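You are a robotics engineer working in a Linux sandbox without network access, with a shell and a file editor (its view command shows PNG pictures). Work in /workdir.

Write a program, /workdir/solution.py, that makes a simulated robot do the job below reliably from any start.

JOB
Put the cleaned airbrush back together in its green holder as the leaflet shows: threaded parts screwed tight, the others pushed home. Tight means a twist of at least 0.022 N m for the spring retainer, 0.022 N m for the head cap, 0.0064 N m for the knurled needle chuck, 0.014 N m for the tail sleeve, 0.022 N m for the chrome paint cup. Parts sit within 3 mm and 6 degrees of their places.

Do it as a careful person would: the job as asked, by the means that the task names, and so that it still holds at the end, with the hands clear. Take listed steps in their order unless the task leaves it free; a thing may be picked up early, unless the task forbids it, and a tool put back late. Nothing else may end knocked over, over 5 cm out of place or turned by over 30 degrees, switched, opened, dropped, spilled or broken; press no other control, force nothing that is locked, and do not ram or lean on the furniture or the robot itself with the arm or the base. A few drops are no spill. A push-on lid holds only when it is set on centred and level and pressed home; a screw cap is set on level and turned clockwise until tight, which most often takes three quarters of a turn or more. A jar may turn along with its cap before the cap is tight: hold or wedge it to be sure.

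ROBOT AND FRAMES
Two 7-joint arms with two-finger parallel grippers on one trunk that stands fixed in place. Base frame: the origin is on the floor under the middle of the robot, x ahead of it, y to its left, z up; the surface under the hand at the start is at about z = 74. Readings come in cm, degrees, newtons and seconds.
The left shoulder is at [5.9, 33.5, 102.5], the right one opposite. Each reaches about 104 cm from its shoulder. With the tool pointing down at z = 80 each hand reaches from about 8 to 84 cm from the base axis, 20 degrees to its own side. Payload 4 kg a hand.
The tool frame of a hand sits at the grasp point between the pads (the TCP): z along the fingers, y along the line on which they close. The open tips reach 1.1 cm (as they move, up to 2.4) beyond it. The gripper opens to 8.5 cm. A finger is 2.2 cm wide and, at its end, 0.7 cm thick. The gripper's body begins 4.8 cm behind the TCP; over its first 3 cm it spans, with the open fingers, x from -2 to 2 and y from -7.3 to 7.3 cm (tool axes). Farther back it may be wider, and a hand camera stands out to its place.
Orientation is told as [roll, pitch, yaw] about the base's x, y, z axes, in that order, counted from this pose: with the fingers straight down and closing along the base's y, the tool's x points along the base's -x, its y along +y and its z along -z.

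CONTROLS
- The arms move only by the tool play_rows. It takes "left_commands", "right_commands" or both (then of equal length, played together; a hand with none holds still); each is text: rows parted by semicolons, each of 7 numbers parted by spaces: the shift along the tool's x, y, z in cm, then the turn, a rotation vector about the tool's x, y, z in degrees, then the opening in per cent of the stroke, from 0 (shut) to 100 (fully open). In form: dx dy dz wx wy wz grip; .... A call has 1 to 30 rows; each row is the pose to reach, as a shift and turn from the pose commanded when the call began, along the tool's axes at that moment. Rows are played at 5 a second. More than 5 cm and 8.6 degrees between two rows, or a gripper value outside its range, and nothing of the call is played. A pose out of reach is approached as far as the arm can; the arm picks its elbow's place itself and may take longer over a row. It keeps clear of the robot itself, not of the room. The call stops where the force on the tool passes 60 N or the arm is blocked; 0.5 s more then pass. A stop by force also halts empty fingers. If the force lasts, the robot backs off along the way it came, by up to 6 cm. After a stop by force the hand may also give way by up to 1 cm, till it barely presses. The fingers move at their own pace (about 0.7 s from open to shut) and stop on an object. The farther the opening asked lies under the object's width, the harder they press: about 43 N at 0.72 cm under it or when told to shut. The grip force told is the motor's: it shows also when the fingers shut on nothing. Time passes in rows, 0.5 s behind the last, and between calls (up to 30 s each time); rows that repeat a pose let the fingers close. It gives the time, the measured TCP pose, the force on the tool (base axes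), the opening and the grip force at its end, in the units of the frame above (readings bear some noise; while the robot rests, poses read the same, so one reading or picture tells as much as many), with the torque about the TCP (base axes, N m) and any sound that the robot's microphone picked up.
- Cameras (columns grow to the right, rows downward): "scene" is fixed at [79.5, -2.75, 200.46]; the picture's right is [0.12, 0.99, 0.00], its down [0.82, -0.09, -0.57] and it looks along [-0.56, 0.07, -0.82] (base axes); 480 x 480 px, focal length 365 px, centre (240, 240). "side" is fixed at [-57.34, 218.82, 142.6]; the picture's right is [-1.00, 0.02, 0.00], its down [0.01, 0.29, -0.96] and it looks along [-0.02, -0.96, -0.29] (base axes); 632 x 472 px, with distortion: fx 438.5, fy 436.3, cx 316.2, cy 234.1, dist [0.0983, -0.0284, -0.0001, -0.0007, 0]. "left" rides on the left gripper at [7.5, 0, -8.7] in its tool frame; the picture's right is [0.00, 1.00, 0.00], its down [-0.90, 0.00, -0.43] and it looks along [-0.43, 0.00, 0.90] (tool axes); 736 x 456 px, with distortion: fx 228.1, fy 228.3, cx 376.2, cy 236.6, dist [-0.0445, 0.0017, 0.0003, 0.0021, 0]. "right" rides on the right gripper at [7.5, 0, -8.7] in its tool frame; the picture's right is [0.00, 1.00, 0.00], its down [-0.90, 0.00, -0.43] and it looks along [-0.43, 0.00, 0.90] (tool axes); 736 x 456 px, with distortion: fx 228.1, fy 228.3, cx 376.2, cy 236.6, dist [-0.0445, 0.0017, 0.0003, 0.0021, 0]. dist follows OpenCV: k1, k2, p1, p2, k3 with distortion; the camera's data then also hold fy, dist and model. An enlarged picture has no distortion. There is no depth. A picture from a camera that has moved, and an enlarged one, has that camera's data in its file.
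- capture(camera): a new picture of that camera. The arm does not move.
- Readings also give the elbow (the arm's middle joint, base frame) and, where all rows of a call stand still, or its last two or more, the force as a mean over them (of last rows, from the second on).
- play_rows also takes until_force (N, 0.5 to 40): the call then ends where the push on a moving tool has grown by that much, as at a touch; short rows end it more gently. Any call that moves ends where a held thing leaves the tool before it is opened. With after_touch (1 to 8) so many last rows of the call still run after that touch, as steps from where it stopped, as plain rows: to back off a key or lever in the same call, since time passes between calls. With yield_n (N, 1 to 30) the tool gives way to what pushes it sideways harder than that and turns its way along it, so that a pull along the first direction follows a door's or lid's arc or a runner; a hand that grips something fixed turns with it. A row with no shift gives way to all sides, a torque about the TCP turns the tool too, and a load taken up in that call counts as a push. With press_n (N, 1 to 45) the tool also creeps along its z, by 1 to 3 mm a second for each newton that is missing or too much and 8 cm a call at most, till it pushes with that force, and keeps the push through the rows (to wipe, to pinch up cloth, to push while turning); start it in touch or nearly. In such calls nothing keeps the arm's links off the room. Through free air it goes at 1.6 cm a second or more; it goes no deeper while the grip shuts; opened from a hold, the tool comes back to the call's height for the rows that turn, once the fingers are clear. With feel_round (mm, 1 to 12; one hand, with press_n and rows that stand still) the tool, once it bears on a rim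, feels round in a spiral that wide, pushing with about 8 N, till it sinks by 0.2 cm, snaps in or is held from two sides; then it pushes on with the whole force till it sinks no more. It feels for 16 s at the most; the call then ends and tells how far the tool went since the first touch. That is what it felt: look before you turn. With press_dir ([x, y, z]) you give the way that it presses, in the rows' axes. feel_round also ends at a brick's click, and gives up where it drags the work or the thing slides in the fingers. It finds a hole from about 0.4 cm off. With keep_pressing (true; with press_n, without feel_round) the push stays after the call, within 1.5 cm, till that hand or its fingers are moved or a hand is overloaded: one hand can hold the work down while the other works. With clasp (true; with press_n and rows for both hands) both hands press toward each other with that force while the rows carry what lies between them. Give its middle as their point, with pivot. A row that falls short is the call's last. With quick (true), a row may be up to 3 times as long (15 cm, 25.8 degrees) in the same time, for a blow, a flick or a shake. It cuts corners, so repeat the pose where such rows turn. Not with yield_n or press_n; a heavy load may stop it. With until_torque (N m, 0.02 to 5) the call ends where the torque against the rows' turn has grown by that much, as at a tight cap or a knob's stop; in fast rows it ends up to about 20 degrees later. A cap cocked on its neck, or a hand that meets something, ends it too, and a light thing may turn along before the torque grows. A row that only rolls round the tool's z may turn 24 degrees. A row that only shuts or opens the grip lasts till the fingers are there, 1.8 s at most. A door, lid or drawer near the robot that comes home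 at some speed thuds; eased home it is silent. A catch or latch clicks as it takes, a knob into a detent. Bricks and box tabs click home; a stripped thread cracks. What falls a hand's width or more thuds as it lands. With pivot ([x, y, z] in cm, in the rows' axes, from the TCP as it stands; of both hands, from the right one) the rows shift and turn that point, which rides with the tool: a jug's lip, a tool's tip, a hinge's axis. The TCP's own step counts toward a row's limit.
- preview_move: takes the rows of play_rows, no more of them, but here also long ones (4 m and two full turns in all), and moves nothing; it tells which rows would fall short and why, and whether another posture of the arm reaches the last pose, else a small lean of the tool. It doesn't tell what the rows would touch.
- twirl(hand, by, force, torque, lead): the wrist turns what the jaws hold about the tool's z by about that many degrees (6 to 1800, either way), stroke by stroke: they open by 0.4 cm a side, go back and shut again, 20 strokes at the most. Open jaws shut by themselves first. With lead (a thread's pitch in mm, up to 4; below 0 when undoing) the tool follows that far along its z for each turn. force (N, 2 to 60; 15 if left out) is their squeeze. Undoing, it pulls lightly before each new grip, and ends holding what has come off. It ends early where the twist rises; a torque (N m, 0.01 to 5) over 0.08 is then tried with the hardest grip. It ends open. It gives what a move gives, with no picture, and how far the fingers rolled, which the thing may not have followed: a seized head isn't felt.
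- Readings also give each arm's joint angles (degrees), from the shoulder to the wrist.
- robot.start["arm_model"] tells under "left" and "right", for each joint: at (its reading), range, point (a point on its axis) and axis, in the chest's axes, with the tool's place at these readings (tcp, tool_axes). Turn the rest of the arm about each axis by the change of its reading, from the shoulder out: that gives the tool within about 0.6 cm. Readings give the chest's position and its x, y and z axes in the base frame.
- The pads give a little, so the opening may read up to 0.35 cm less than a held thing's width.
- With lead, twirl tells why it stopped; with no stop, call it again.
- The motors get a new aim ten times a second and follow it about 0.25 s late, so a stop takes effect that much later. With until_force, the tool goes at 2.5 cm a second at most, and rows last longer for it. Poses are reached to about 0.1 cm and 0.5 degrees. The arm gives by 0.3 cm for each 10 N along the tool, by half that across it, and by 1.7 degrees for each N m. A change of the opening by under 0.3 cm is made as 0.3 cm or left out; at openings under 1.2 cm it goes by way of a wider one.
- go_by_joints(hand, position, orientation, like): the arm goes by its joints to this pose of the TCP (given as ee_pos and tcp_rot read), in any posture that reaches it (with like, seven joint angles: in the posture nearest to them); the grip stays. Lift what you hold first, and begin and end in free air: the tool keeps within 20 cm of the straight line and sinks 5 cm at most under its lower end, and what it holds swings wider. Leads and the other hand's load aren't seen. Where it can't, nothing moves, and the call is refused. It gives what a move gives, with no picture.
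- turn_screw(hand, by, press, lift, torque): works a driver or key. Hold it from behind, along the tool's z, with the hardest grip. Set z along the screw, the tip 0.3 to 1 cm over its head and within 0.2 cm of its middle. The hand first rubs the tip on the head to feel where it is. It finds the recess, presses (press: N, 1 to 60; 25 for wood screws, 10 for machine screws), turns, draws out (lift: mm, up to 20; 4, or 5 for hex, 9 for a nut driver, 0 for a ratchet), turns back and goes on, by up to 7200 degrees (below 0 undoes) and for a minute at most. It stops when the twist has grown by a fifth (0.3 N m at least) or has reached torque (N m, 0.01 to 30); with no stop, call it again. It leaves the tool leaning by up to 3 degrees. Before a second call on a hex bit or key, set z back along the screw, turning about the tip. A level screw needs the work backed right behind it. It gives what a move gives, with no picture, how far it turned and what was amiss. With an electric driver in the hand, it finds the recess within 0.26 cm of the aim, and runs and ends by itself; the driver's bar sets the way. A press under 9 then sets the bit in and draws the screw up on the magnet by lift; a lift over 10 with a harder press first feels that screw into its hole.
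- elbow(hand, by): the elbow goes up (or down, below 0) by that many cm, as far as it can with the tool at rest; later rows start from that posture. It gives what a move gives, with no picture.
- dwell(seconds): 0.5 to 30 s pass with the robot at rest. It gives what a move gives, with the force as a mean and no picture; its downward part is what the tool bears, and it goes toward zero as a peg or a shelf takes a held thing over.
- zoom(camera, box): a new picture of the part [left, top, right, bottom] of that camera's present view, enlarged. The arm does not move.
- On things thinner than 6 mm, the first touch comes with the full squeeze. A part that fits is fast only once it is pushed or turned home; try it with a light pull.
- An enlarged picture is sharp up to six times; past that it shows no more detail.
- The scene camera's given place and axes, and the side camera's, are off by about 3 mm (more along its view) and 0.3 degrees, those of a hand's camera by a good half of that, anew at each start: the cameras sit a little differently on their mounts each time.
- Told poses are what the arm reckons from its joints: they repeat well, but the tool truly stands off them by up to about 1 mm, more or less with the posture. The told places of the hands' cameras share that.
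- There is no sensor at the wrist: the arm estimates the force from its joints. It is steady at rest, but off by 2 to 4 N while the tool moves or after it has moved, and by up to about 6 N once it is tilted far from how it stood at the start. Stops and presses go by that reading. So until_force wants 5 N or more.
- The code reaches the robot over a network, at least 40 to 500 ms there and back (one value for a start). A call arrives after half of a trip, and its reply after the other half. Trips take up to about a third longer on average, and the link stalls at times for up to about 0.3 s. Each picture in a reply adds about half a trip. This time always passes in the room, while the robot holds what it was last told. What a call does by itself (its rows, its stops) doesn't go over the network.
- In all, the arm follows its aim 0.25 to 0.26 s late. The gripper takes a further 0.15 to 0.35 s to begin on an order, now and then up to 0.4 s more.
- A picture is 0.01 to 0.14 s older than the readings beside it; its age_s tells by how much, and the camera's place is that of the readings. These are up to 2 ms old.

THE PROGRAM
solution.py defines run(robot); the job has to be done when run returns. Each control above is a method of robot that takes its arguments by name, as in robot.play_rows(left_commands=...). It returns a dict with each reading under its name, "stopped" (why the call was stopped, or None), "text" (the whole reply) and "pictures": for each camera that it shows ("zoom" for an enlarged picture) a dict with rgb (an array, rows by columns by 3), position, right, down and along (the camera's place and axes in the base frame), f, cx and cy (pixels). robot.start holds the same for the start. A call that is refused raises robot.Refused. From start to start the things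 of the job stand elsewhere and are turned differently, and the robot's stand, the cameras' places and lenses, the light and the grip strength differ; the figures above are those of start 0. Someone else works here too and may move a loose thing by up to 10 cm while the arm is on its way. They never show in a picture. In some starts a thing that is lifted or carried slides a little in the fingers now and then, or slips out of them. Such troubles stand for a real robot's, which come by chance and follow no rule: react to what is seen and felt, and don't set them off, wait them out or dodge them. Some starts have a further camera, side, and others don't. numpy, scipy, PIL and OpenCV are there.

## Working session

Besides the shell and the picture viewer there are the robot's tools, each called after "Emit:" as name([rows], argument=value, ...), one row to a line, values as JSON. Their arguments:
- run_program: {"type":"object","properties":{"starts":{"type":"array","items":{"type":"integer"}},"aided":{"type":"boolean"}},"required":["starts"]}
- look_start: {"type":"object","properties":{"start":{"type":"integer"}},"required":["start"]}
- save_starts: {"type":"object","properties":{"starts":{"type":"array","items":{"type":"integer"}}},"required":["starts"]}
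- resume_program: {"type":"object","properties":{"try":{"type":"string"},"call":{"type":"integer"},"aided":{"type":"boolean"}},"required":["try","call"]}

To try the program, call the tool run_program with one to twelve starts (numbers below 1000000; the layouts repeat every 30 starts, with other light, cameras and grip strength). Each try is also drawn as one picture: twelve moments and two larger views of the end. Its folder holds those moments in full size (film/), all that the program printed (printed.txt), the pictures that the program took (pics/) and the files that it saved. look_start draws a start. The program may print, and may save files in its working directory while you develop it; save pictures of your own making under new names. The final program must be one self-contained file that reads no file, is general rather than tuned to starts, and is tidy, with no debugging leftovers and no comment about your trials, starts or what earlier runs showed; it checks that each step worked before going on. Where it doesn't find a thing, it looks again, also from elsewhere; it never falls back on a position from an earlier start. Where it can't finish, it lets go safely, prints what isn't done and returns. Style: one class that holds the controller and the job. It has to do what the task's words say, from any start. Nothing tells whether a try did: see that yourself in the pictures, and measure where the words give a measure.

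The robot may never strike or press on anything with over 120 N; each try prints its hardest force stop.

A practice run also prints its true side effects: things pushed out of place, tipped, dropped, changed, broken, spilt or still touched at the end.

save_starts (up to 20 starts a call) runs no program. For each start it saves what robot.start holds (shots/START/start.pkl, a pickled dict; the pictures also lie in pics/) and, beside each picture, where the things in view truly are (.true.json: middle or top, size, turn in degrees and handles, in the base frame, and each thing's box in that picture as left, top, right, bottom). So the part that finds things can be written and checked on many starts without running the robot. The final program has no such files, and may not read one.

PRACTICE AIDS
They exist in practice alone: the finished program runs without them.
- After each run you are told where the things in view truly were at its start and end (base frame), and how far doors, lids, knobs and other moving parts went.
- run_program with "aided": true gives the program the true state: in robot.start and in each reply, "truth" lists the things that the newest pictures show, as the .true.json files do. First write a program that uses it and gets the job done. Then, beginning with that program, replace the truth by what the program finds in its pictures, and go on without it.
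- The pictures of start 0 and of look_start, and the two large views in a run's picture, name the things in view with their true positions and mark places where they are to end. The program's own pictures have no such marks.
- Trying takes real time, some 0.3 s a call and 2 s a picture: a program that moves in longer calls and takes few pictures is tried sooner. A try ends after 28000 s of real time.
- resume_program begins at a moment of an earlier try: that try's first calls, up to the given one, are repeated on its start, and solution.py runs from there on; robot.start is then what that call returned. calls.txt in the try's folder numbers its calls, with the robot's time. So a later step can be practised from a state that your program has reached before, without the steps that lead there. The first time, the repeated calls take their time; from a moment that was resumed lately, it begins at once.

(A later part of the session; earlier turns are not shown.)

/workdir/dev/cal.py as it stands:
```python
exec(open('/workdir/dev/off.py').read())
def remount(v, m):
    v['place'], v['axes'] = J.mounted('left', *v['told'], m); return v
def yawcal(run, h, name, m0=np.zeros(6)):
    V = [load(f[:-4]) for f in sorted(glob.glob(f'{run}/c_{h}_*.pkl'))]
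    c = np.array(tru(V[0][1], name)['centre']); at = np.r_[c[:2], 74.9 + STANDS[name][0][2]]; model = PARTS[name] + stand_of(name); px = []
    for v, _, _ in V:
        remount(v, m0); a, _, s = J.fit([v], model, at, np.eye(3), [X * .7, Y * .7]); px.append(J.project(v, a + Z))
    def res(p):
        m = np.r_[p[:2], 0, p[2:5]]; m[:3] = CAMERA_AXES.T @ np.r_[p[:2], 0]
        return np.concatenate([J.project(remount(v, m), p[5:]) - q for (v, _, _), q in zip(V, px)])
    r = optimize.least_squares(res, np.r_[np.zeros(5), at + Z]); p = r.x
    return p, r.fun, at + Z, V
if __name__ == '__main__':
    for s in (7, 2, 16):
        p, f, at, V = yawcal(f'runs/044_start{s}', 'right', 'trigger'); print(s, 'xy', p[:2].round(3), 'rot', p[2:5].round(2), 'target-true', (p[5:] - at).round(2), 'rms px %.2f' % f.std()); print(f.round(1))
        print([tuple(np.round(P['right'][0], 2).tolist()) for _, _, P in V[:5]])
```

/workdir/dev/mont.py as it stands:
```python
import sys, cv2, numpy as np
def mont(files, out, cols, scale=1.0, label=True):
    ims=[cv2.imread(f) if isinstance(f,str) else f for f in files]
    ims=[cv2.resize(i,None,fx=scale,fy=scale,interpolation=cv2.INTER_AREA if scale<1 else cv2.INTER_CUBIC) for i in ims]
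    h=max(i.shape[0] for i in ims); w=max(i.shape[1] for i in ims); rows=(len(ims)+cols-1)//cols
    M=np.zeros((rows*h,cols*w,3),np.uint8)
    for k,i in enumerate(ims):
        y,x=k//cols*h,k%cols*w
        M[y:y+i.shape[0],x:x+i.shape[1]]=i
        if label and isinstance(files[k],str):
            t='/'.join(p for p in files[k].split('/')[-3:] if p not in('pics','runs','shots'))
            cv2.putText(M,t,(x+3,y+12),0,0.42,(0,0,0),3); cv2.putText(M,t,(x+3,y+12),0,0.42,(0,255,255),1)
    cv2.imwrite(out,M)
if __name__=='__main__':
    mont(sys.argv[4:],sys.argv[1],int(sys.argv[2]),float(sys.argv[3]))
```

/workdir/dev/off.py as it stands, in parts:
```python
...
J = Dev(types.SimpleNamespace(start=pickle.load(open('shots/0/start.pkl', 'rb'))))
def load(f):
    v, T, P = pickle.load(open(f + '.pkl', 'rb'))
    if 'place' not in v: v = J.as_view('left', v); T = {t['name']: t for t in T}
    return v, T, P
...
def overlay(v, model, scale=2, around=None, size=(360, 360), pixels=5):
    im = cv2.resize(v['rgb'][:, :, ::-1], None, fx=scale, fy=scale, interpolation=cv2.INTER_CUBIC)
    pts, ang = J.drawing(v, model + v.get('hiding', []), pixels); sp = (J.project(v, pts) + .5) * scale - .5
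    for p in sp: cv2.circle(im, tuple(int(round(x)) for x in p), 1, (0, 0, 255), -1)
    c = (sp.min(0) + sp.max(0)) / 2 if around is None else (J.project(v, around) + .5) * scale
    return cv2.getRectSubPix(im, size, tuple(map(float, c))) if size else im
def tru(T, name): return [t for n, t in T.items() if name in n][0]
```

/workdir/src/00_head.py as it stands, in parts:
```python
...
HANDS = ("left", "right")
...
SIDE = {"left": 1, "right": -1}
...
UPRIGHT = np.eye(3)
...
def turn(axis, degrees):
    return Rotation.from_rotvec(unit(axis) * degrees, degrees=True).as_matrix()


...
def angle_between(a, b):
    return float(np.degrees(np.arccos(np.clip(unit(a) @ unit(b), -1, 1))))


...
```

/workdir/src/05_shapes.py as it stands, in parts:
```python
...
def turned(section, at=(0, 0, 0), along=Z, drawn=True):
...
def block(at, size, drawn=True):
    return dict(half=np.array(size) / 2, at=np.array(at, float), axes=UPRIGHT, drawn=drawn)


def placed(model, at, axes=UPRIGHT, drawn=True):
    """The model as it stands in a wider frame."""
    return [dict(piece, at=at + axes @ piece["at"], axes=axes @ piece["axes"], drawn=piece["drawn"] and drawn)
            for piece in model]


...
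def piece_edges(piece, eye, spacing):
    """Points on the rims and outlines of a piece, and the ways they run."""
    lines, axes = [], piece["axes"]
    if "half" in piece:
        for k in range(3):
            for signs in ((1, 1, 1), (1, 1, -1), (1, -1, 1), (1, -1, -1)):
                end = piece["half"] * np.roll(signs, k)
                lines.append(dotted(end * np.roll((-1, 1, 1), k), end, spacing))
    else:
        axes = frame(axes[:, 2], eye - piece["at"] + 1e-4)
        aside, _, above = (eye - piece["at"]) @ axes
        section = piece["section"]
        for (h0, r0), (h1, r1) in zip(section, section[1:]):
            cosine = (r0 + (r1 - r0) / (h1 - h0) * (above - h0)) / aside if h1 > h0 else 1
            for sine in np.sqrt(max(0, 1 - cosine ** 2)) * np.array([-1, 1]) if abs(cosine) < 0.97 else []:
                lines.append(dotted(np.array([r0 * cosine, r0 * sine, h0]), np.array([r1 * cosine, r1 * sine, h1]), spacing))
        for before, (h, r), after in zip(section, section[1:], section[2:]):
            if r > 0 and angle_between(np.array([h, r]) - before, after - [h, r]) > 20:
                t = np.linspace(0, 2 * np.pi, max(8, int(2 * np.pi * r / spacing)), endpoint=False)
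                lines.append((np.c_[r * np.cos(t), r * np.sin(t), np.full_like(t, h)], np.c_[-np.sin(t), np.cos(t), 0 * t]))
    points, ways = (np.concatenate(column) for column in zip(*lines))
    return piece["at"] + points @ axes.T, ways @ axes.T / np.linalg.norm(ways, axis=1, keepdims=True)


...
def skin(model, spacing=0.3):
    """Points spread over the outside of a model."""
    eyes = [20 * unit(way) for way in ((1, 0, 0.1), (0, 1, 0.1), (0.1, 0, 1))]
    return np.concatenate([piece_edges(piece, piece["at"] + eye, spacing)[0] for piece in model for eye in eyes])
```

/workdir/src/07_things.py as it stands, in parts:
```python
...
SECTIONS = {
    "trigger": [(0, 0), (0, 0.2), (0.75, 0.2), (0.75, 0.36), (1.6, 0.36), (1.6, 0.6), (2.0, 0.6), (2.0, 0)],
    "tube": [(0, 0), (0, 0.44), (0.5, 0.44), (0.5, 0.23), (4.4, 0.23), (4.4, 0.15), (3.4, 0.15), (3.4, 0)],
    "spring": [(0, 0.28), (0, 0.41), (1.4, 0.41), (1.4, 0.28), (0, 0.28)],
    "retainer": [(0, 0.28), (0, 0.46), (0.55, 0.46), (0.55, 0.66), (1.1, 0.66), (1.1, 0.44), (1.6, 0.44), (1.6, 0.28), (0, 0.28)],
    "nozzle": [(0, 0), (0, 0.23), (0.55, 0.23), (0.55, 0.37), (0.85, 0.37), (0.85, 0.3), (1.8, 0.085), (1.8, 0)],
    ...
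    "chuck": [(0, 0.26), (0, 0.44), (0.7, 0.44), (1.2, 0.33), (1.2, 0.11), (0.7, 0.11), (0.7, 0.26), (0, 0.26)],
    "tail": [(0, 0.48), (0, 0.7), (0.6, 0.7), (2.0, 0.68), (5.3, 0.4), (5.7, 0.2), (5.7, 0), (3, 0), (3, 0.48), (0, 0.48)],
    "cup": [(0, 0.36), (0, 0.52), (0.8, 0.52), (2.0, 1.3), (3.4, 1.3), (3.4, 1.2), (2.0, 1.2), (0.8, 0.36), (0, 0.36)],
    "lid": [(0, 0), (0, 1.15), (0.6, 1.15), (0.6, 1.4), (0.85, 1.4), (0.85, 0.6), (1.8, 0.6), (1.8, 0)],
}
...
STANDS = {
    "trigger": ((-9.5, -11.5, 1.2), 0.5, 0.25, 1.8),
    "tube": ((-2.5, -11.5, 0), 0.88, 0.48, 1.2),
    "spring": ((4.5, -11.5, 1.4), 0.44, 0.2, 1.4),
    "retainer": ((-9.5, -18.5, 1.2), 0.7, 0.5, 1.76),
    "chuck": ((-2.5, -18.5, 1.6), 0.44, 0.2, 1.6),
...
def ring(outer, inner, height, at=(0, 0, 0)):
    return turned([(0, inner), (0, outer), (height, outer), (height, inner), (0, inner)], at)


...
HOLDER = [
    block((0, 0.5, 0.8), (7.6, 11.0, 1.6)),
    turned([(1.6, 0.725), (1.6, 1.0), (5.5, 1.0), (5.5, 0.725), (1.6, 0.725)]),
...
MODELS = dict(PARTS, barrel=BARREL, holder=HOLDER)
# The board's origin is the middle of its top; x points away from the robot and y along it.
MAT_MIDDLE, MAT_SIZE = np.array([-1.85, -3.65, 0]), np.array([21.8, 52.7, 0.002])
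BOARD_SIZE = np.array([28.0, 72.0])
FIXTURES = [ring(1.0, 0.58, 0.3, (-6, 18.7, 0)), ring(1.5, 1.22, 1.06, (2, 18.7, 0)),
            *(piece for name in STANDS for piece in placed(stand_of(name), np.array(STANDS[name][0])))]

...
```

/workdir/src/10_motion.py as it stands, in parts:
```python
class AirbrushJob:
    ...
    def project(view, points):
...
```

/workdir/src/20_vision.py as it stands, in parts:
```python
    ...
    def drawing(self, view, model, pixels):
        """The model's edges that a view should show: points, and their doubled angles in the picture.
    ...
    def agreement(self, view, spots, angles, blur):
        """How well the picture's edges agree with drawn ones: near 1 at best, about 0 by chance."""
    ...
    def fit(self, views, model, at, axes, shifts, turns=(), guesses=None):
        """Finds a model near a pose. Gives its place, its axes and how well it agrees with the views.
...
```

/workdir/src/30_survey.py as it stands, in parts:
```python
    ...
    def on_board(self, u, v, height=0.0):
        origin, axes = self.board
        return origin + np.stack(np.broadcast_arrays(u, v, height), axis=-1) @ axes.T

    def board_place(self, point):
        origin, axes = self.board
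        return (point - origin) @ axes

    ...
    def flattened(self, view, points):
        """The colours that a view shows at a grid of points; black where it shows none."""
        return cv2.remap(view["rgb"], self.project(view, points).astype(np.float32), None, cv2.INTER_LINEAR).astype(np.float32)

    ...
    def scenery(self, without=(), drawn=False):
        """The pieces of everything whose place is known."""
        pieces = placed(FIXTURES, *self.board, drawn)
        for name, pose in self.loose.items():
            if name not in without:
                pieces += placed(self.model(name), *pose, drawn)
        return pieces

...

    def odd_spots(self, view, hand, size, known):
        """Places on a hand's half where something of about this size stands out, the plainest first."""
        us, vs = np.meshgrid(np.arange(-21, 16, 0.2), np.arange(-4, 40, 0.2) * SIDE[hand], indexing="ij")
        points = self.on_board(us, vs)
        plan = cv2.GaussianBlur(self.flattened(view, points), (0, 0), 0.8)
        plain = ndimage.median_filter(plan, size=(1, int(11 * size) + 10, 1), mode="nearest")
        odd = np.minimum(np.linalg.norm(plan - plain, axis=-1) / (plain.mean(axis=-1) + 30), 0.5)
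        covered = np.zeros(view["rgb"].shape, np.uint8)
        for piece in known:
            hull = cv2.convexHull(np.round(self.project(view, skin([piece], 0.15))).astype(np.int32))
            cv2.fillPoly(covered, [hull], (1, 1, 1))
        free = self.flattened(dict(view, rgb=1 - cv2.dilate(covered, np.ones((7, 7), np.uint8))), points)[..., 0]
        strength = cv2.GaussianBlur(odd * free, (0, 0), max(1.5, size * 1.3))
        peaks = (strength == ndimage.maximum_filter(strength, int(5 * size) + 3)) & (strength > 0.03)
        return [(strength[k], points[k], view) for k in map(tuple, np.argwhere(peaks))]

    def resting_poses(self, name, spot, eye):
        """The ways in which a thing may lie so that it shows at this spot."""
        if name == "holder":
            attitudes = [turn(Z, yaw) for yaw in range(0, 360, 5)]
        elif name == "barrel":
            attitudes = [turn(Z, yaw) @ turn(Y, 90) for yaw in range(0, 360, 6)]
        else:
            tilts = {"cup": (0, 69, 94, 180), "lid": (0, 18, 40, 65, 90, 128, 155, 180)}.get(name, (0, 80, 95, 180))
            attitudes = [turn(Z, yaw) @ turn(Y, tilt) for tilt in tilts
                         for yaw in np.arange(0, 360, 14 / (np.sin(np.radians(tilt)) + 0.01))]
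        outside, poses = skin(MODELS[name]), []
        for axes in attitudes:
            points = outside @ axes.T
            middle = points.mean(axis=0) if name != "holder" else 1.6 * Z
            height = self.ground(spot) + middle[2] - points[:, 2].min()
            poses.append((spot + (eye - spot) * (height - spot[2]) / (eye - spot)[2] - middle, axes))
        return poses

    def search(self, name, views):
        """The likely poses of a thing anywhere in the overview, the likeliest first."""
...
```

View /workdir/v/m1.png

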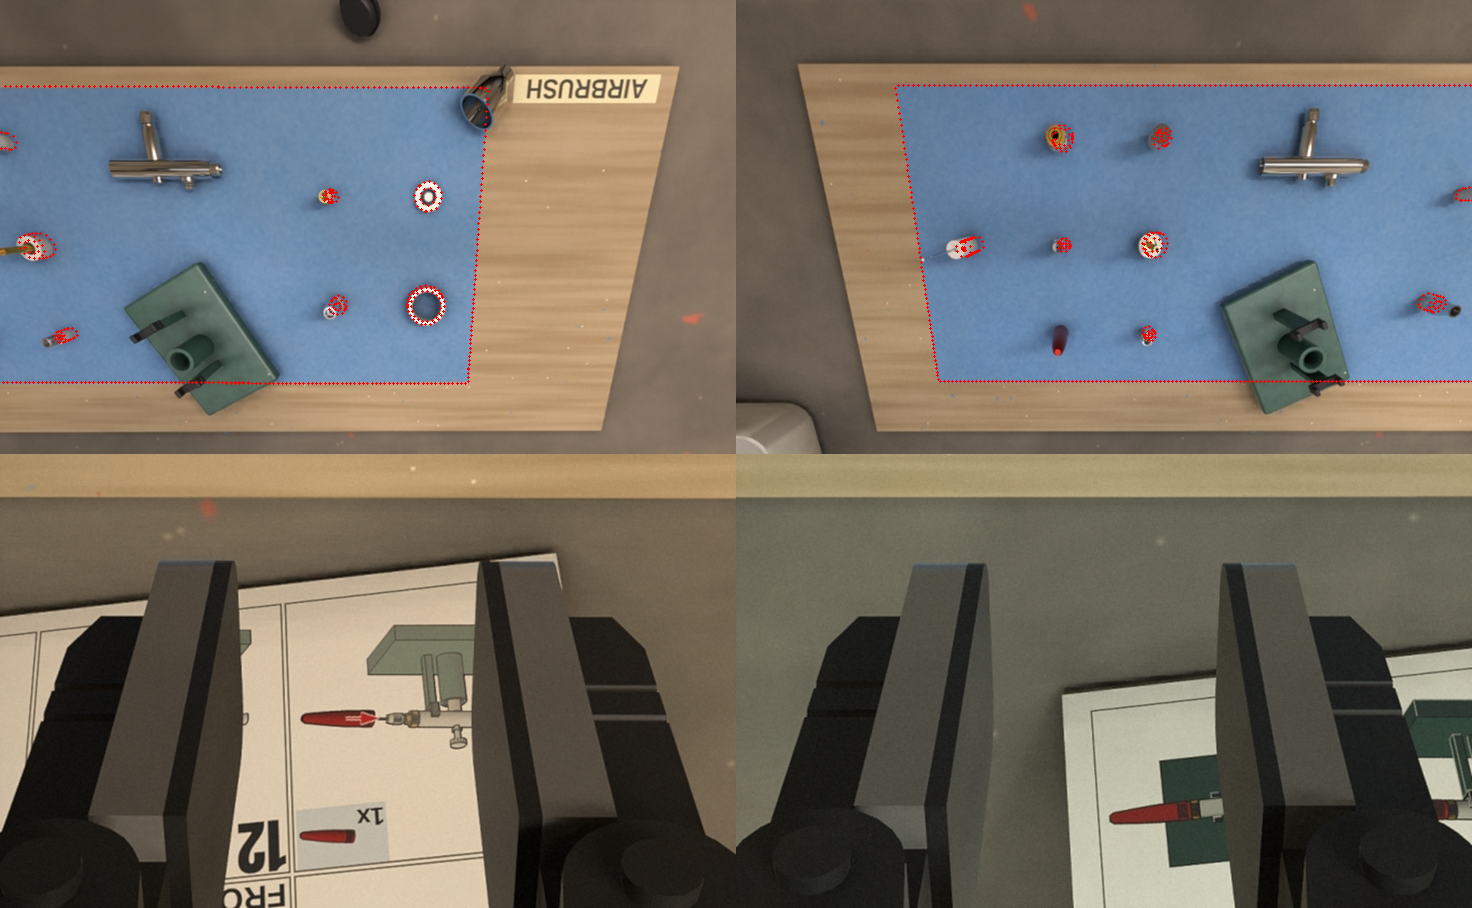

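```bash
cd /workdir; sed -i 's/np.array(\[-1.85, -3.65, 0\])/np.array([-1.93, -3.35, 0])/; s/(-6, 18.7, 0)/(-6, 19, 0)/; s/(2, 18.7, 0)/(2, 19, 0)/' src/07_things.py
cat > /tmp/t.py <<'EOF'
exec(open('/workdir/dev/off.py').read())
import time
ims=[]; P={}
for n,key,at,ax in (('barrel','barrel',[34.17,-12.3,75.55],turn(Y,90)),('holder','holder',[43,-12,74.9],UPRIGHT),('cup','chrome',[41.7,8.4,75.4],turn(Z,-105)@turn(Y,69)),('lid','lid',[53.5,-14.4,74.9],UPRIGHT)):
    V=[load(f'runs/045_start7/p_{key}_{d}')[0] for d in (-70,0,70)]; t0=time.time()
    a,x,s=J.fit(V,MODELS[n],np.array(at),ax,[X*.8,Y*.8,Z*.5],[Z*4] if n in('barrel','holder') else [ax[:,0]*15,ax[:,1]*15])
    print(n,a,Rotation.from_matrix(x@ax.T).as_rotvec(degrees=True),'%.2f %.1fs'%(s,time.time()-t0)); P[n]=(a,x)
    for v in V: ims.append(overlay(v,placed(MODELS[n],a,x),{'barrel':1.3,'holder':1,'cup':1.5,'lid':1.5}[n],size=(500,380)))
mont(ims,'v/m1.png',3); pickle.dump(P,open('/tmp/P.pkl','wb'))
EOF
python3 /tmp/t.py
```

```text
barrel [ 34.2  -12.21  75.52] [0.   0.   0.16] 0.42 0.9s
holder [ 42.98 -11.46  75.03] [0.   0.   0.02] 0.49 1.8s
cup [41.71  8.41 75.51] [ 0.31 -0.25 -0.4 ] 0.40 1.3s
lid [ 53.47 -14.42  74.87] [0.27 0.3  0.02] 0.81 2.2s
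```

View /workdir/v/m1.png

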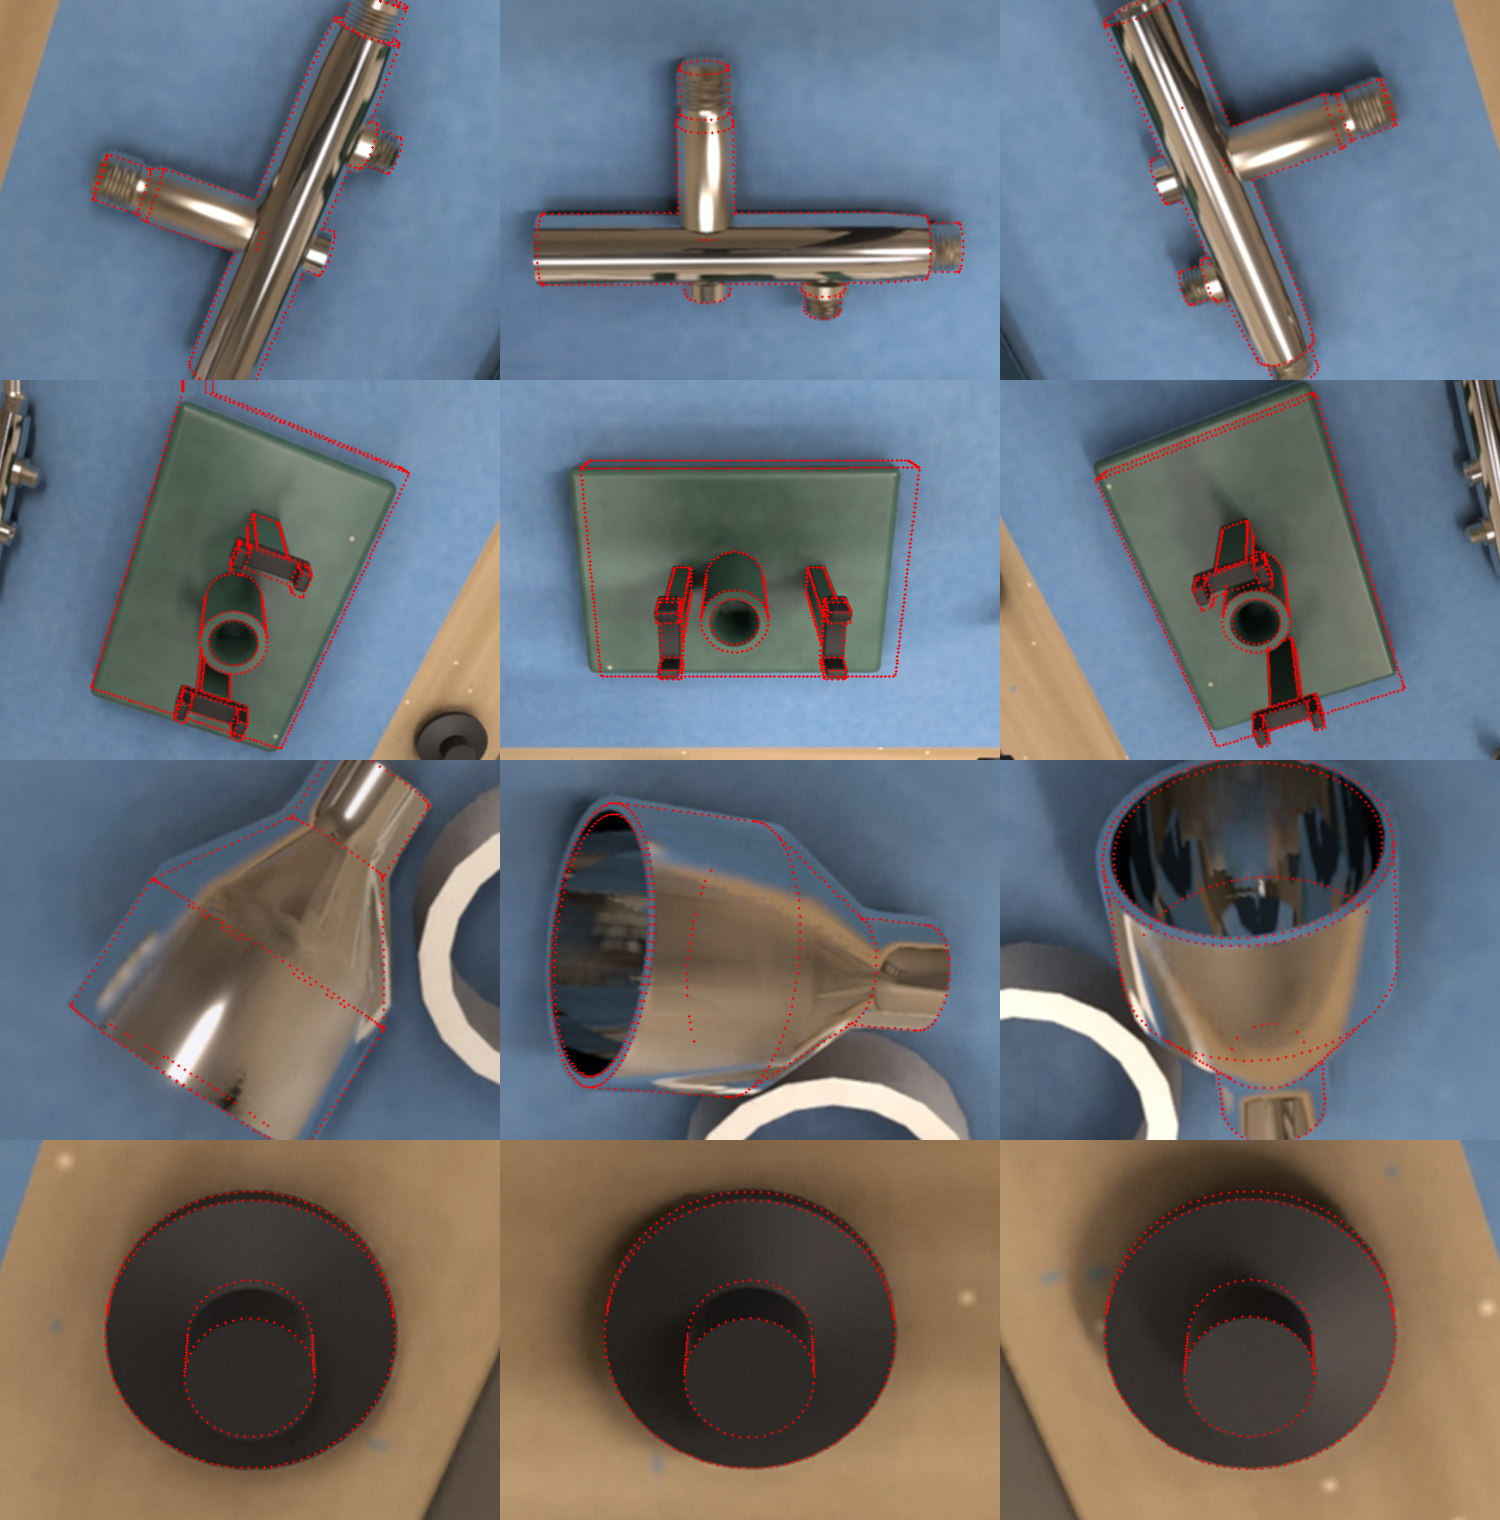

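```bash
cd /workdir; sed -i 's/after - \[h, r\]) > 20/after - [h, r]) > 42/' src/05_shapes.py; sed -i 's/block((0, 0.5, 0.8), (7.6, 11.0, 1.6))/block((0, 0, 0.8), (7.6, 11.0, 1.6))/' src/07_things.py
cat > dev/tune.py <<'EOF'
exec(open('/workdir/dev/cal.py').read().split('if __name__')[0])
def tune(V, build, p, at, ax, shifts, turns=(), fixed=(), rounds=3):
    p = np.array(p, float)
    def sc(p):
        m = placed(build(p), at, ax); return np.mean([J.agreement(v, J.project(v, (d := J.drawing(v, m, 3))[0]), d[1], 1.6) for v in V])
    at, ax, s0 = J.fit(V, build(p), at, ax, shifts, turns); p0 = p.copy()
    for r in range(rounds):
        for k in range(len(p)):
            if k in fixed: continue
            ds = np.array([-.12, -.08, -.05, -.03, -.015, 0, .015, .03, .05, .08, .12]) / (1 + r); best = []
            for d in ds:
                q = p.copy(); q[k] += d
                try: best.append(sc(q) - abs(q[k] - p0[k]) * .05)
                except Exception: best.append(-1)
            p[k] += ds[np.argmax(best)]
        at, ax, s = J.fit(V, build(p), at, ax, np.array(shifts) * .2, np.array(turns) * .2)
    return p, at, ax, s0, s
def sec_builder(sec, extra=lambda p: [], n_extra=0):
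    hs = sorted({h for h, r in sec} - {0}); rs = sorted({r for h, r in sec} - {0})
    def section(p): return [(0 if h == 0 else round(p[hs.index(h)], 2), 0 if r == 0 else round(p[len(hs) + rs.index(r)], 2)) for h, r in sec]
    return section, hs + rs
if __name__ == '__main__':
    M = pickle.load(open('/tmp/M.pkl', 'rb')); P = pickle.load(open('/tmp/P.pkl', 'rb')); B = np.array([42.25, -11.55, 74.9])
    for n in sys.argv[1:]:
        if n in STANDS:
            fs = glob.glob(f'runs/044_start7/p_{n}_*.pkl') if n != 'trigger' else [f'runs/044_start7/c_right_0{k}.pkl' for k in (5, 7, 9)]
            V = [remount(load(f[:-4])[0], M[7]) for f in fs]; at = B + STANDS[n][0]; ax = UPRIGHT; tu = ()
        else:
            V = [load(f"runs/045_start7/p_{ {'cup': 'chrome'}.get(n, n)}_{d}")[0] for d in (-70, 0, 70)]; at, ax = P[n]; tu = [ax[:, 0] * 3, ax[:, 1] * 3]
        section, p = sec_builder(SECTIONS[n]); k = len(p)
        if n in STANDS and STANDS[n][3]:
            p = p + [STANDS[n][0][2], *STANDS[n][1:]]; build = lambda p: [turned(section(p)), ring(p[k + 1], p[k + 2], p[k + 3], (0, 0, -p[k]))]
        else: build = lambda p: [turned(section(p))]
        top = sorted({h for h, r in SECTIONS[n]} - {0}); 
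        q, a, x, s0, s = tune(V, build, p, at, ax, [X * .6, Y * .6, Z * .3], tu, fixed=[len(top) - 1])
        print(n, '%.2f -> %.2f' % (s0, s), a - at, [tuple(map(float, c)) for c in section(q)], q[k:].round(2))
EOF
(python3 dev/tune.py trigger tube spring retainer chuck > /tmp/a.txt &  python3 dev/tune.py tail cup lid > /tmp/b.txt; wait); cat /tmp/a.txt /tmp/b.txt
```

```text
trigger 0.78 -> 0.80 [ 0.04 -0.02  0.04] [(0.0, 0.0), (0.0, 0.2), (0.7, 0.2), (0.7, 0.36), (1.6, 0.36), (1.6, 0.6), (2.0, 0.6), (2.0, 0.0)] [1.19 0.5  0.25 1.79]
tube 0.86 -> 0.97 [ 0.03 -0.02  0.1 ] [(0.0, 0.0), (0.0, 0.44), (0.5, 0.44), (0.5, 0.23), (4.4, 0.23), (4.4, 0.15), (3.4, 0.15), (3.4, 0.0)] [-0.02  0.88  0.48  1.18]
spring 0.58 -> 0.76 [-0.02 -0.03  0.18] [(0.0, 0.28), (0.0, 0.41), (1.4, 0.41), (1.4, 0.28), (0.0, 0.28)] [1.38 0.46 0.2  1.37]
retainer 0.78 -> 0.85 [ 0.02 -0.06  0.08] [(0.0, 0.28), (0.0, 0.46), (0.55, 0.46), (0.55, 0.66), (1.1, 0.66), (1.1, 0.44), (1.6, 0.44), (1.6, 0.28), (0.0, 0.28)] [1.14 0.71 0.5  1.85]
chuck 0.86 -> 0.94 [ 0.   -0.05  0.06] [(0.0, 0.26), (0.0, 0.43), (0.7, 0.43), (1.2, 0.34), (1.2, 0.0), (0.7, 0.0), (0.7, 0.26), (0.0, 0.26)] [1.56 0.45 0.2  1.63]
tail 0.73 -> 0.86 [-0.01 -0.04  0.04] [(0.0, 0.48), (0.0, 0.65), (0.6, 0.65), (2.01, 0.65), (5.35, 0.41), (5.7, 0.2), (5.7, 0.0), (3.0, 0.0), (3.0, 0.48), (0.0, 0.48)] []
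cup 0.54 -> 0.70 [-0.03 -0.01 -0.04] [(0.0, 0.36), (0.0, 0.55), (0.68, 0.55), (1.88, 1.32), (3.4, 1.32), (3.4, 1.21), (1.88, 1.21), (0.68, 0.36), (0.0, 0.36)] []
lid 0.81 -> 0.85 [ 0.   -0.    0.03] [(0.0, 0.0), (0.0, 1.15), (0.5, 1.15), (0.5, 1.4), (0.83, 1.4), (0.83, 0.6), (1.8, 0.6), (1.8, 0.0)] []<string>:34: RuntimeWarning: invalid value encountered in divide
```

```bash
cd /workdir; python3 - <<'EOF'
s=open('src/07_things.py').read()
s=s.replace("(0, 0.7), (0.6, 0.7), (2.0, 0.68), (5.3, 0.4)","(0, 0.66), (2.0, 0.66), (5.35, 0.41)")
s=s.replace("(0, 0.52), (0.8, 0.52), (2.0, 1.3), (3.4, 1.3), (3.4, 1.2), (2.0, 1.2), (0.8, 0.36)","(0, 0.54), (0.7, 0.54), (1.88, 1.31), (3.4, 1.31), (3.4, 1.21), (1.88, 1.21), (0.7, 0.36)")
s=s.replace("(0.6, 1.15), (0.6, 1.4), (0.85, 1.4), (0.85, 0.6)","(0.55, 1.15), (0.55, 1.4), (0.8, 1.4), (0.95, 0.6)")
s=s.replace("((4.5, -11.5, 1.4), 0.44","((4.5, -11.5, 1.4), 0.46").replace("((-9.5, -18.5, 1.2), 0.7, 0.5, 1.76)","((-9.5, -18.5, 1.15), 0.7, 0.5, 1.72)")
open('src/07_things.py','w').write(s)
EOF
cat > dev/srch.py <<'EOF'
exec(open('/workdir/dev/off.py').read())
import time
KEY={'holder':'holder','barrel':'barrel','cup':'chrome','lid':'cup lid'}
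for run in sys.argv[1:]:
    V,T,J.board,_,J.mount=pickle.load(open(f'{run}/over.pkl','rb'))
    J.board=J.fit(V,FIXTURES+[block(MAT_MIDDLE,MAT_SIZE)],*J.board,[2*X,2*Y],[2*Z])[:2]
    J.loose={name:(J.on_board(*STANDS[name][0]),UPRIGHT) for name in STANDS}; print(run,'board err',J.board[0]-tru(T,'board')['centre'] if any('board' in n for n in T) else '')
    for n in ('holder','barrel','lid','cup'):
        t0=time.time(); F=J.search(n,V); t=tru(T,KEY[n]); J.loose[n]=F[0][:2]; o=skin(MODELS[n]); mid=(o.min(0)+o.max(0))/2
        print('   ',n,'%.1fs'%(time.time()-t0),'true yaw',t['yaw'],'tilt',t['tilt'],' | '.join('%s t%.0f y%.0f s%.2f'%(np.round(a+x@mid-t['centre'],1),angle_between(x[:,2],Z),np.degrees(np.arctan2(x[1,0],x[0,0])),s) for a,x,s in F[:3]))
EOF
(python3 dev/srch.py runs/045_start{7,0,4} > /tmp/a.txt &  python3 dev/srch.py runs/045_start{5,10,12} > /tmp/b.txt; wait); cat /tmp/a.txt /tmp/b.txt
```

```text
runs/045_start7 board err [ 0.12 -0.01 -1.8 ]
    holder 10.3s true yaw -90.0 tilt 0 [-8.5 26.7  0.1] t0 y-90 s0.30 | [  1.  -31.6   0.1] t0 y90 s0.20
    barrel 4.9s true yaw 0.0 tilt 89 [ 0.8 -0.5  0. ] t90 y3 s0.45 | [0.6 0.3 0. ] t90 y1 s0.41 | [ 8.9 -2.   0. ] t90 y177 s0.38
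    lid 1.6s true yaw -143.0 tilt 0 [-0.1 -0.5  0.2] t163 y-180 s0.83 | [-9.6  4.3  0.2] t151 y-16 s0.47 | [-12.7  21.6   0.5] t90 y52 s0.44
    cup 1.0s true yaw 75.0 tilt 69 [-0.1  0.   0. ] t70 y-142 s0.68 | [  2.2 -19.3   0.6] t175 y167 s0.63 | [0.9 2.8 0. ] t82 y151 s0.61
runs/045_start0 board err [-0.06  0.02 -1.8 ]
    holder 4.8s true yaw -172.0 tilt 0 [-0.2  0.   0.1] t0 y-81 s0.67 | [ -1.9 -31.9   0.1] t0 y-90 s0.21
    barrel 10.5s true yaw 0.0 tilt 89 [ 0.7 -0.2  0. ] t90 y-2 s0.49 | [0.5 0.8 0. ] t90 y1 s0.40 | [-5.7 -1.8 -0.9] t90 y10 s0.37
    lid 2.3s true yaw -154.0 tilt 0 [ 0.1 -0.2  0.3] t18 y118 s0.70 | [ -3.8 -27.6  -0.8] t121 y-93 s0.56 | [ -4.2 -29.4  -0.8] t128 y137 s0.52
    cup 1.1s true yaw -174.0 tilt 94 [ 0.4 -1.7  0. ] t101 y141 s0.70 | [ 12.7 -25.4   0.6] t71 y-124 s0.61 | [ 4.4 26.5  0.9] t98 y86 s0.60
runs/045_start4 board err [ 0.06  0.11 -1.8 ]
    holder 5.5s true yaw 28.0 tilt 0 [0.  0.2 0.1] t0 y118 s0.74 | [ -0.2 -31.8   0.1] t0 y-90 s0.23
    barrel 8.3s true yaw 0.0 tilt 89 [ 0.7 -0.2  0. ] t90 y-3 s0.49 | [0.7 0.8 0. ] t90 y0 s0.40 | [ 9.3 25.1  0. ] t90 y-93 s0.34
    lid 2.4s true yaw 67.0 tilt 128 [ 0.3 -0.2 -0.1] t141 y173 s0.81 | [6.3 7.2 1. ] t136 y127 s0.70 | [17.8  8.4  1.3] t91 y-175 s0.35
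    cup 1.1s true yaw 140.0 tilt 69 [-0.   0.1  0. ] t72 y-28 s0.72 | [-0.2 10.4  0. ] t64 y57 s0.71 | [ 10.1 -50.5   0. ] t72 y-82 s0.66
runs/045_start5 board err [-0.05 -0.03 -1.8 ]
    holder 10.1s true yaw -68.0 tilt 0 [-8.  27.   0.1] t0 y-90 s0.31 | [ -2.1 -30.9   0.1] t0 y-90 s0.19
    barrel 4.6s true yaw 0.0 tilt 89 [ 0.4 -0.3  0. ] t90 y2 s0.48 | [0.7 0.7 0. ] t90 y1 s0.44 | [11.1 -2.7  0. ] t90 y-158 s0.38
    lid 1.9s true yaw -154.0 tilt 16 [-0.1 -0.2 -0. ] t146 y-106 s0.54 | [  7.8 -26.4   0.3] t82 y-173 s0.53 | [11.9 -6.  -0. ] t143 y9 s0.51
    cup 1.0s true yaw -111.0 tilt 69 [-0.1 -0.1  0. ] t69 y89 s0.68 | [ -4.4 -12.8   0.6] t174 y169 s0.67 | [ -5.8 -17.8   0.3] t100 y118 s0.66
runs/045_start10 board err [-0.06 -0.03 -1.8 ]
    holder 12.1s true yaw 93.0 tilt 0 [-10.1  32.9   0.1] t0 y90 s0.26 | [ -2.  -29.9   0.1] t0 y90 s0.21
    barrel 5.4s true yaw 0.0 tilt 89 [ 0.7 -0.3  0. ] t90 y-3 s0.47 | [0.5 0.7 0. ] t90 y1 s0.41 | [13.1 -4.8  0. ] t90 y-88 s0.39
    lid 2.0s true yaw 173.0 tilt 180 [ 0.7 -0.2  0.2] t153 y-171 s0.74 | [15.   9.9  1.2] t30 y85 s0.52 | [ 22.6 -13.7   1.4] t45 y-44 s0.51
    cup 1.8s true yaw 126.0 tilt 69 [ 21.6 -46.5  -0.3] t155 y-174 s0.73 | [-0.1 -0.   0. ] t71 y-40 s0.71 | [  6.  -30.8   0.3] t104 y104 s0.66
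runs/045_start12 board err [-0.05  0.08 -1.8 ]
    holder 8.3s true yaw -131.0 tilt 0 [ 0.4 -0.   0.1] t0 y-40 s0.68 | [ -3.2 -32.5   0.1] t0 y-90 s0.21
    barrel 5.8s true yaw 0.0 tilt 89 [ 0.6 -0.2  0. ] t90 y-3 s0.47 | [0.8 0.4 0. ] t90 y1 s0.40 | [ 8.4 25.   0. ] t90 y-89 s0.33
    lid 1.7s true yaw 173.0 tilt 0 [ 0.2 -0.3  0.3] t7 y-14 s0.78 | [ 0.8 23.8  0.5] t35 y-56 s0.48 | [ -0.3 -21.9   0.5] t77 y163 s0.37
    cup 1.0s true yaw -36.0 tilt 69 [-0.2 44.7  0. ] t64 y85 s0.71 | [ 1.7 35.7  0.3] t99 y59 s0.70 | [13.3 36.   0.3] t99 y92 s0.70
```

```bash
cd /workdir; python3 - <<'EOF'
s=open('src/30_survey.py').read()
a=s.index("    def odd_spots"); b=s.index("    def resting_poses")
s=s[:a]+'''    def oddness(self, view, places, known):
        """How far the colour at each place of the board's plane is from that of the bare mat, wood or table."""
        points = self.on_board(places[..., 0], places[..., 1])
        plan = np.log(cv2.GaussianBlur(self.flattened(view, points), (0, 0), 0.7) + 20)
        covered = np.zeros(view["rgb"].shape, np.uint8)
        for piece in known:
            cv2.fillPoly(covered, [cv2.convexHull(np.round(self.project(view, skin([piece], 0.15))).astype(np.int32))], (1, 1, 1))
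        free = self.flattened(dict(view, rgb=1 - cv2.dilate(covered, np.ones((7, 7), np.uint8))), points)[..., 0] > 0
        mat = np.all(np.abs(places - MAT_MIDDLE[:2]) < MAT_SIZE[:2] / 2, axis=-1)
        board = np.all(np.abs(places) < BOARD_SIZE / 2, axis=-1)
        free &= ~np.all(np.abs(places - LABEL_MIDDLE) < LABEL_SIZE / 2, axis=-1)
        odd = np.full(free.shape, np.inf)
        for region in (mat, board & ~mat, ~board):
            plain = np.median(plan[region & free], axis=0)
            bare = (region & free & (np.linalg.norm(plan - plain, axis=-1) < 0.45))[..., None].astype(np.float32)
            shade = cv2.GaussianBlur((plan - plain) * bare, (0, 0), 15) / (cv2.GaussianBlur(bare, (0, 0), 15)[..., None] + 0.02)
            near = ndimage.binary_dilation(region, iterations=3)
            odd[near] = np.minimum(odd, np.linalg.norm(plan - plain - shade, axis=-1))[near]
        return np.clip(odd - 0.2, 0, 0.4) / 0.4 * free

    def odd_spots(self, view, hand, size, known):
        """Places on a hand's half where something of about this size stands out, with how plainly it does."""
        places = np.stack(np.meshgrid(np.arange(-21, 15.5, 0.2), np.arange(-5, 39, 0.2) * SIDE[hand], indexing="ij"), axis=-1)
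        strength = cv2.GaussianBlur(self.oddness(view, places, known), (0, 0), max(1.5, size * 1.4))
        peaks = (strength == ndimage.maximum_filter(strength, int(6 * size) + 3)) & (strength > 0.1)
        return [(strength[k], self.on_board(*places[k]), view) for k in map(tuple, np.argwhere(peaks))]

'''+s[b:]
open('src/30_survey.py','w').write(s)
s=open('src/07_things.py').read()
s=s.replace("BOARD_SIZE = np.array([28.0, 72.0])\n","BOARD_SIZE = np.array([28.0, 72.0])\nLABEL_MIDDLE, LABEL_SIZE = np.array([-12.7, 29.8]), np.array([2.2, 10.6])\n")
open('src/07_things.py','w').write(s)
EOF
cat > /tmp/t.py <<'EOF'
exec(open('/workdir/dev/off.py').read())
ims=[]
for s in (0,4,12):
    V,T,J.board,_,J.mount=pickle.load(open(f'runs/045_start{s}/over.pkl','rb'))
    J.board=J.fit(V,FIXTURES+[block(MAT_MIDDLE,MAT_SIZE)],*J.board,[2*X,2*Y],[2*Z])[:2]
    J.loose={name:(J.on_board(*STANDS[name][0]),UPRIGHT) for name in STANDS}
    for h,v in zip(HANDS,V):
        pl=np.stack(np.meshgrid(np.arange(-21,15.5,.2),np.arange(-5,39,.2)*SIDE[h],indexing='ij'),-1)
        o=J.oddness(v,pl,J.scenery()); ims+=[J.flattened(v,J.on_board(pl[...,0],pl[...,1]))[...,::-1].astype(np.uint8),np.dstack([o*255]*3).astype(np.uint8)]
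        print(s,h,[(round(a,2),J.board_place(p)[:2].round(0).tolist()) for a,p,_ in sorted(J.odd_spots(v,h,3,J.scenery()),key=lambda x:-x[0])])
mont(ims,'v/m1.png',4,1.6)
EOF
python3 /tmp/t.py | sed 's/np.float64//g'
```

```text
0 left [((0.99), [3.0, -1.0]), ((0.74), [-9.0, -1.0]), ((0.72), [-15.0, -5.0]), ((0.7), [-15.0, -1.0]), ((0.54), [-11.0, 26.0]), ((0.46), [-2.0, 3.0])]
0 right [((0.97), [3.0, 1.0]), ((0.66), [-9.0, -1.0]), ((0.63), [-15.0, -4.0]), ((0.54), [-0.0, -4.0]), ((0.15), [-2.0, -13.0]), ((0.11), [-9.0, -13.0])]
4 left [((1.0), [6.0, -1.0]), ((0.84), [-12.0, 22.0]), ((0.78), [-8.0, -1.0]), ((0.72), [-16.0, 14.0])]
4 right [((0.99), [6.0, 1.0]), ((0.8), [11.0, 0.0]), ((0.68), [-9.0, -1.0]), ((0.57), [3.0, -5.0]), ((0.16), [-2.0, -13.0]), ((0.13), [-9.0, -13.0]), ((0.12), [-9.0, -20.0]), ((0.11), [-2.0, -20.0])]
12 left [((1.0), [5.0, 0.0]), ((0.81), [-13.0, 9.0]), ((0.76), [-8.0, -1.0]), ((0.59), [-1.0, 0.0]), ((0.13), [15.0, -5.0])]
12 right [((0.97), [4.0, 2.0]), ((0.68), [-9.0, -1.0]), ((0.58), [2.0, -4.0]), ((0.53), [-12.0, -12.0]), ((0.12), [-2.0, -13.0]), ((0.11), [-9.0, -20.0])]
```

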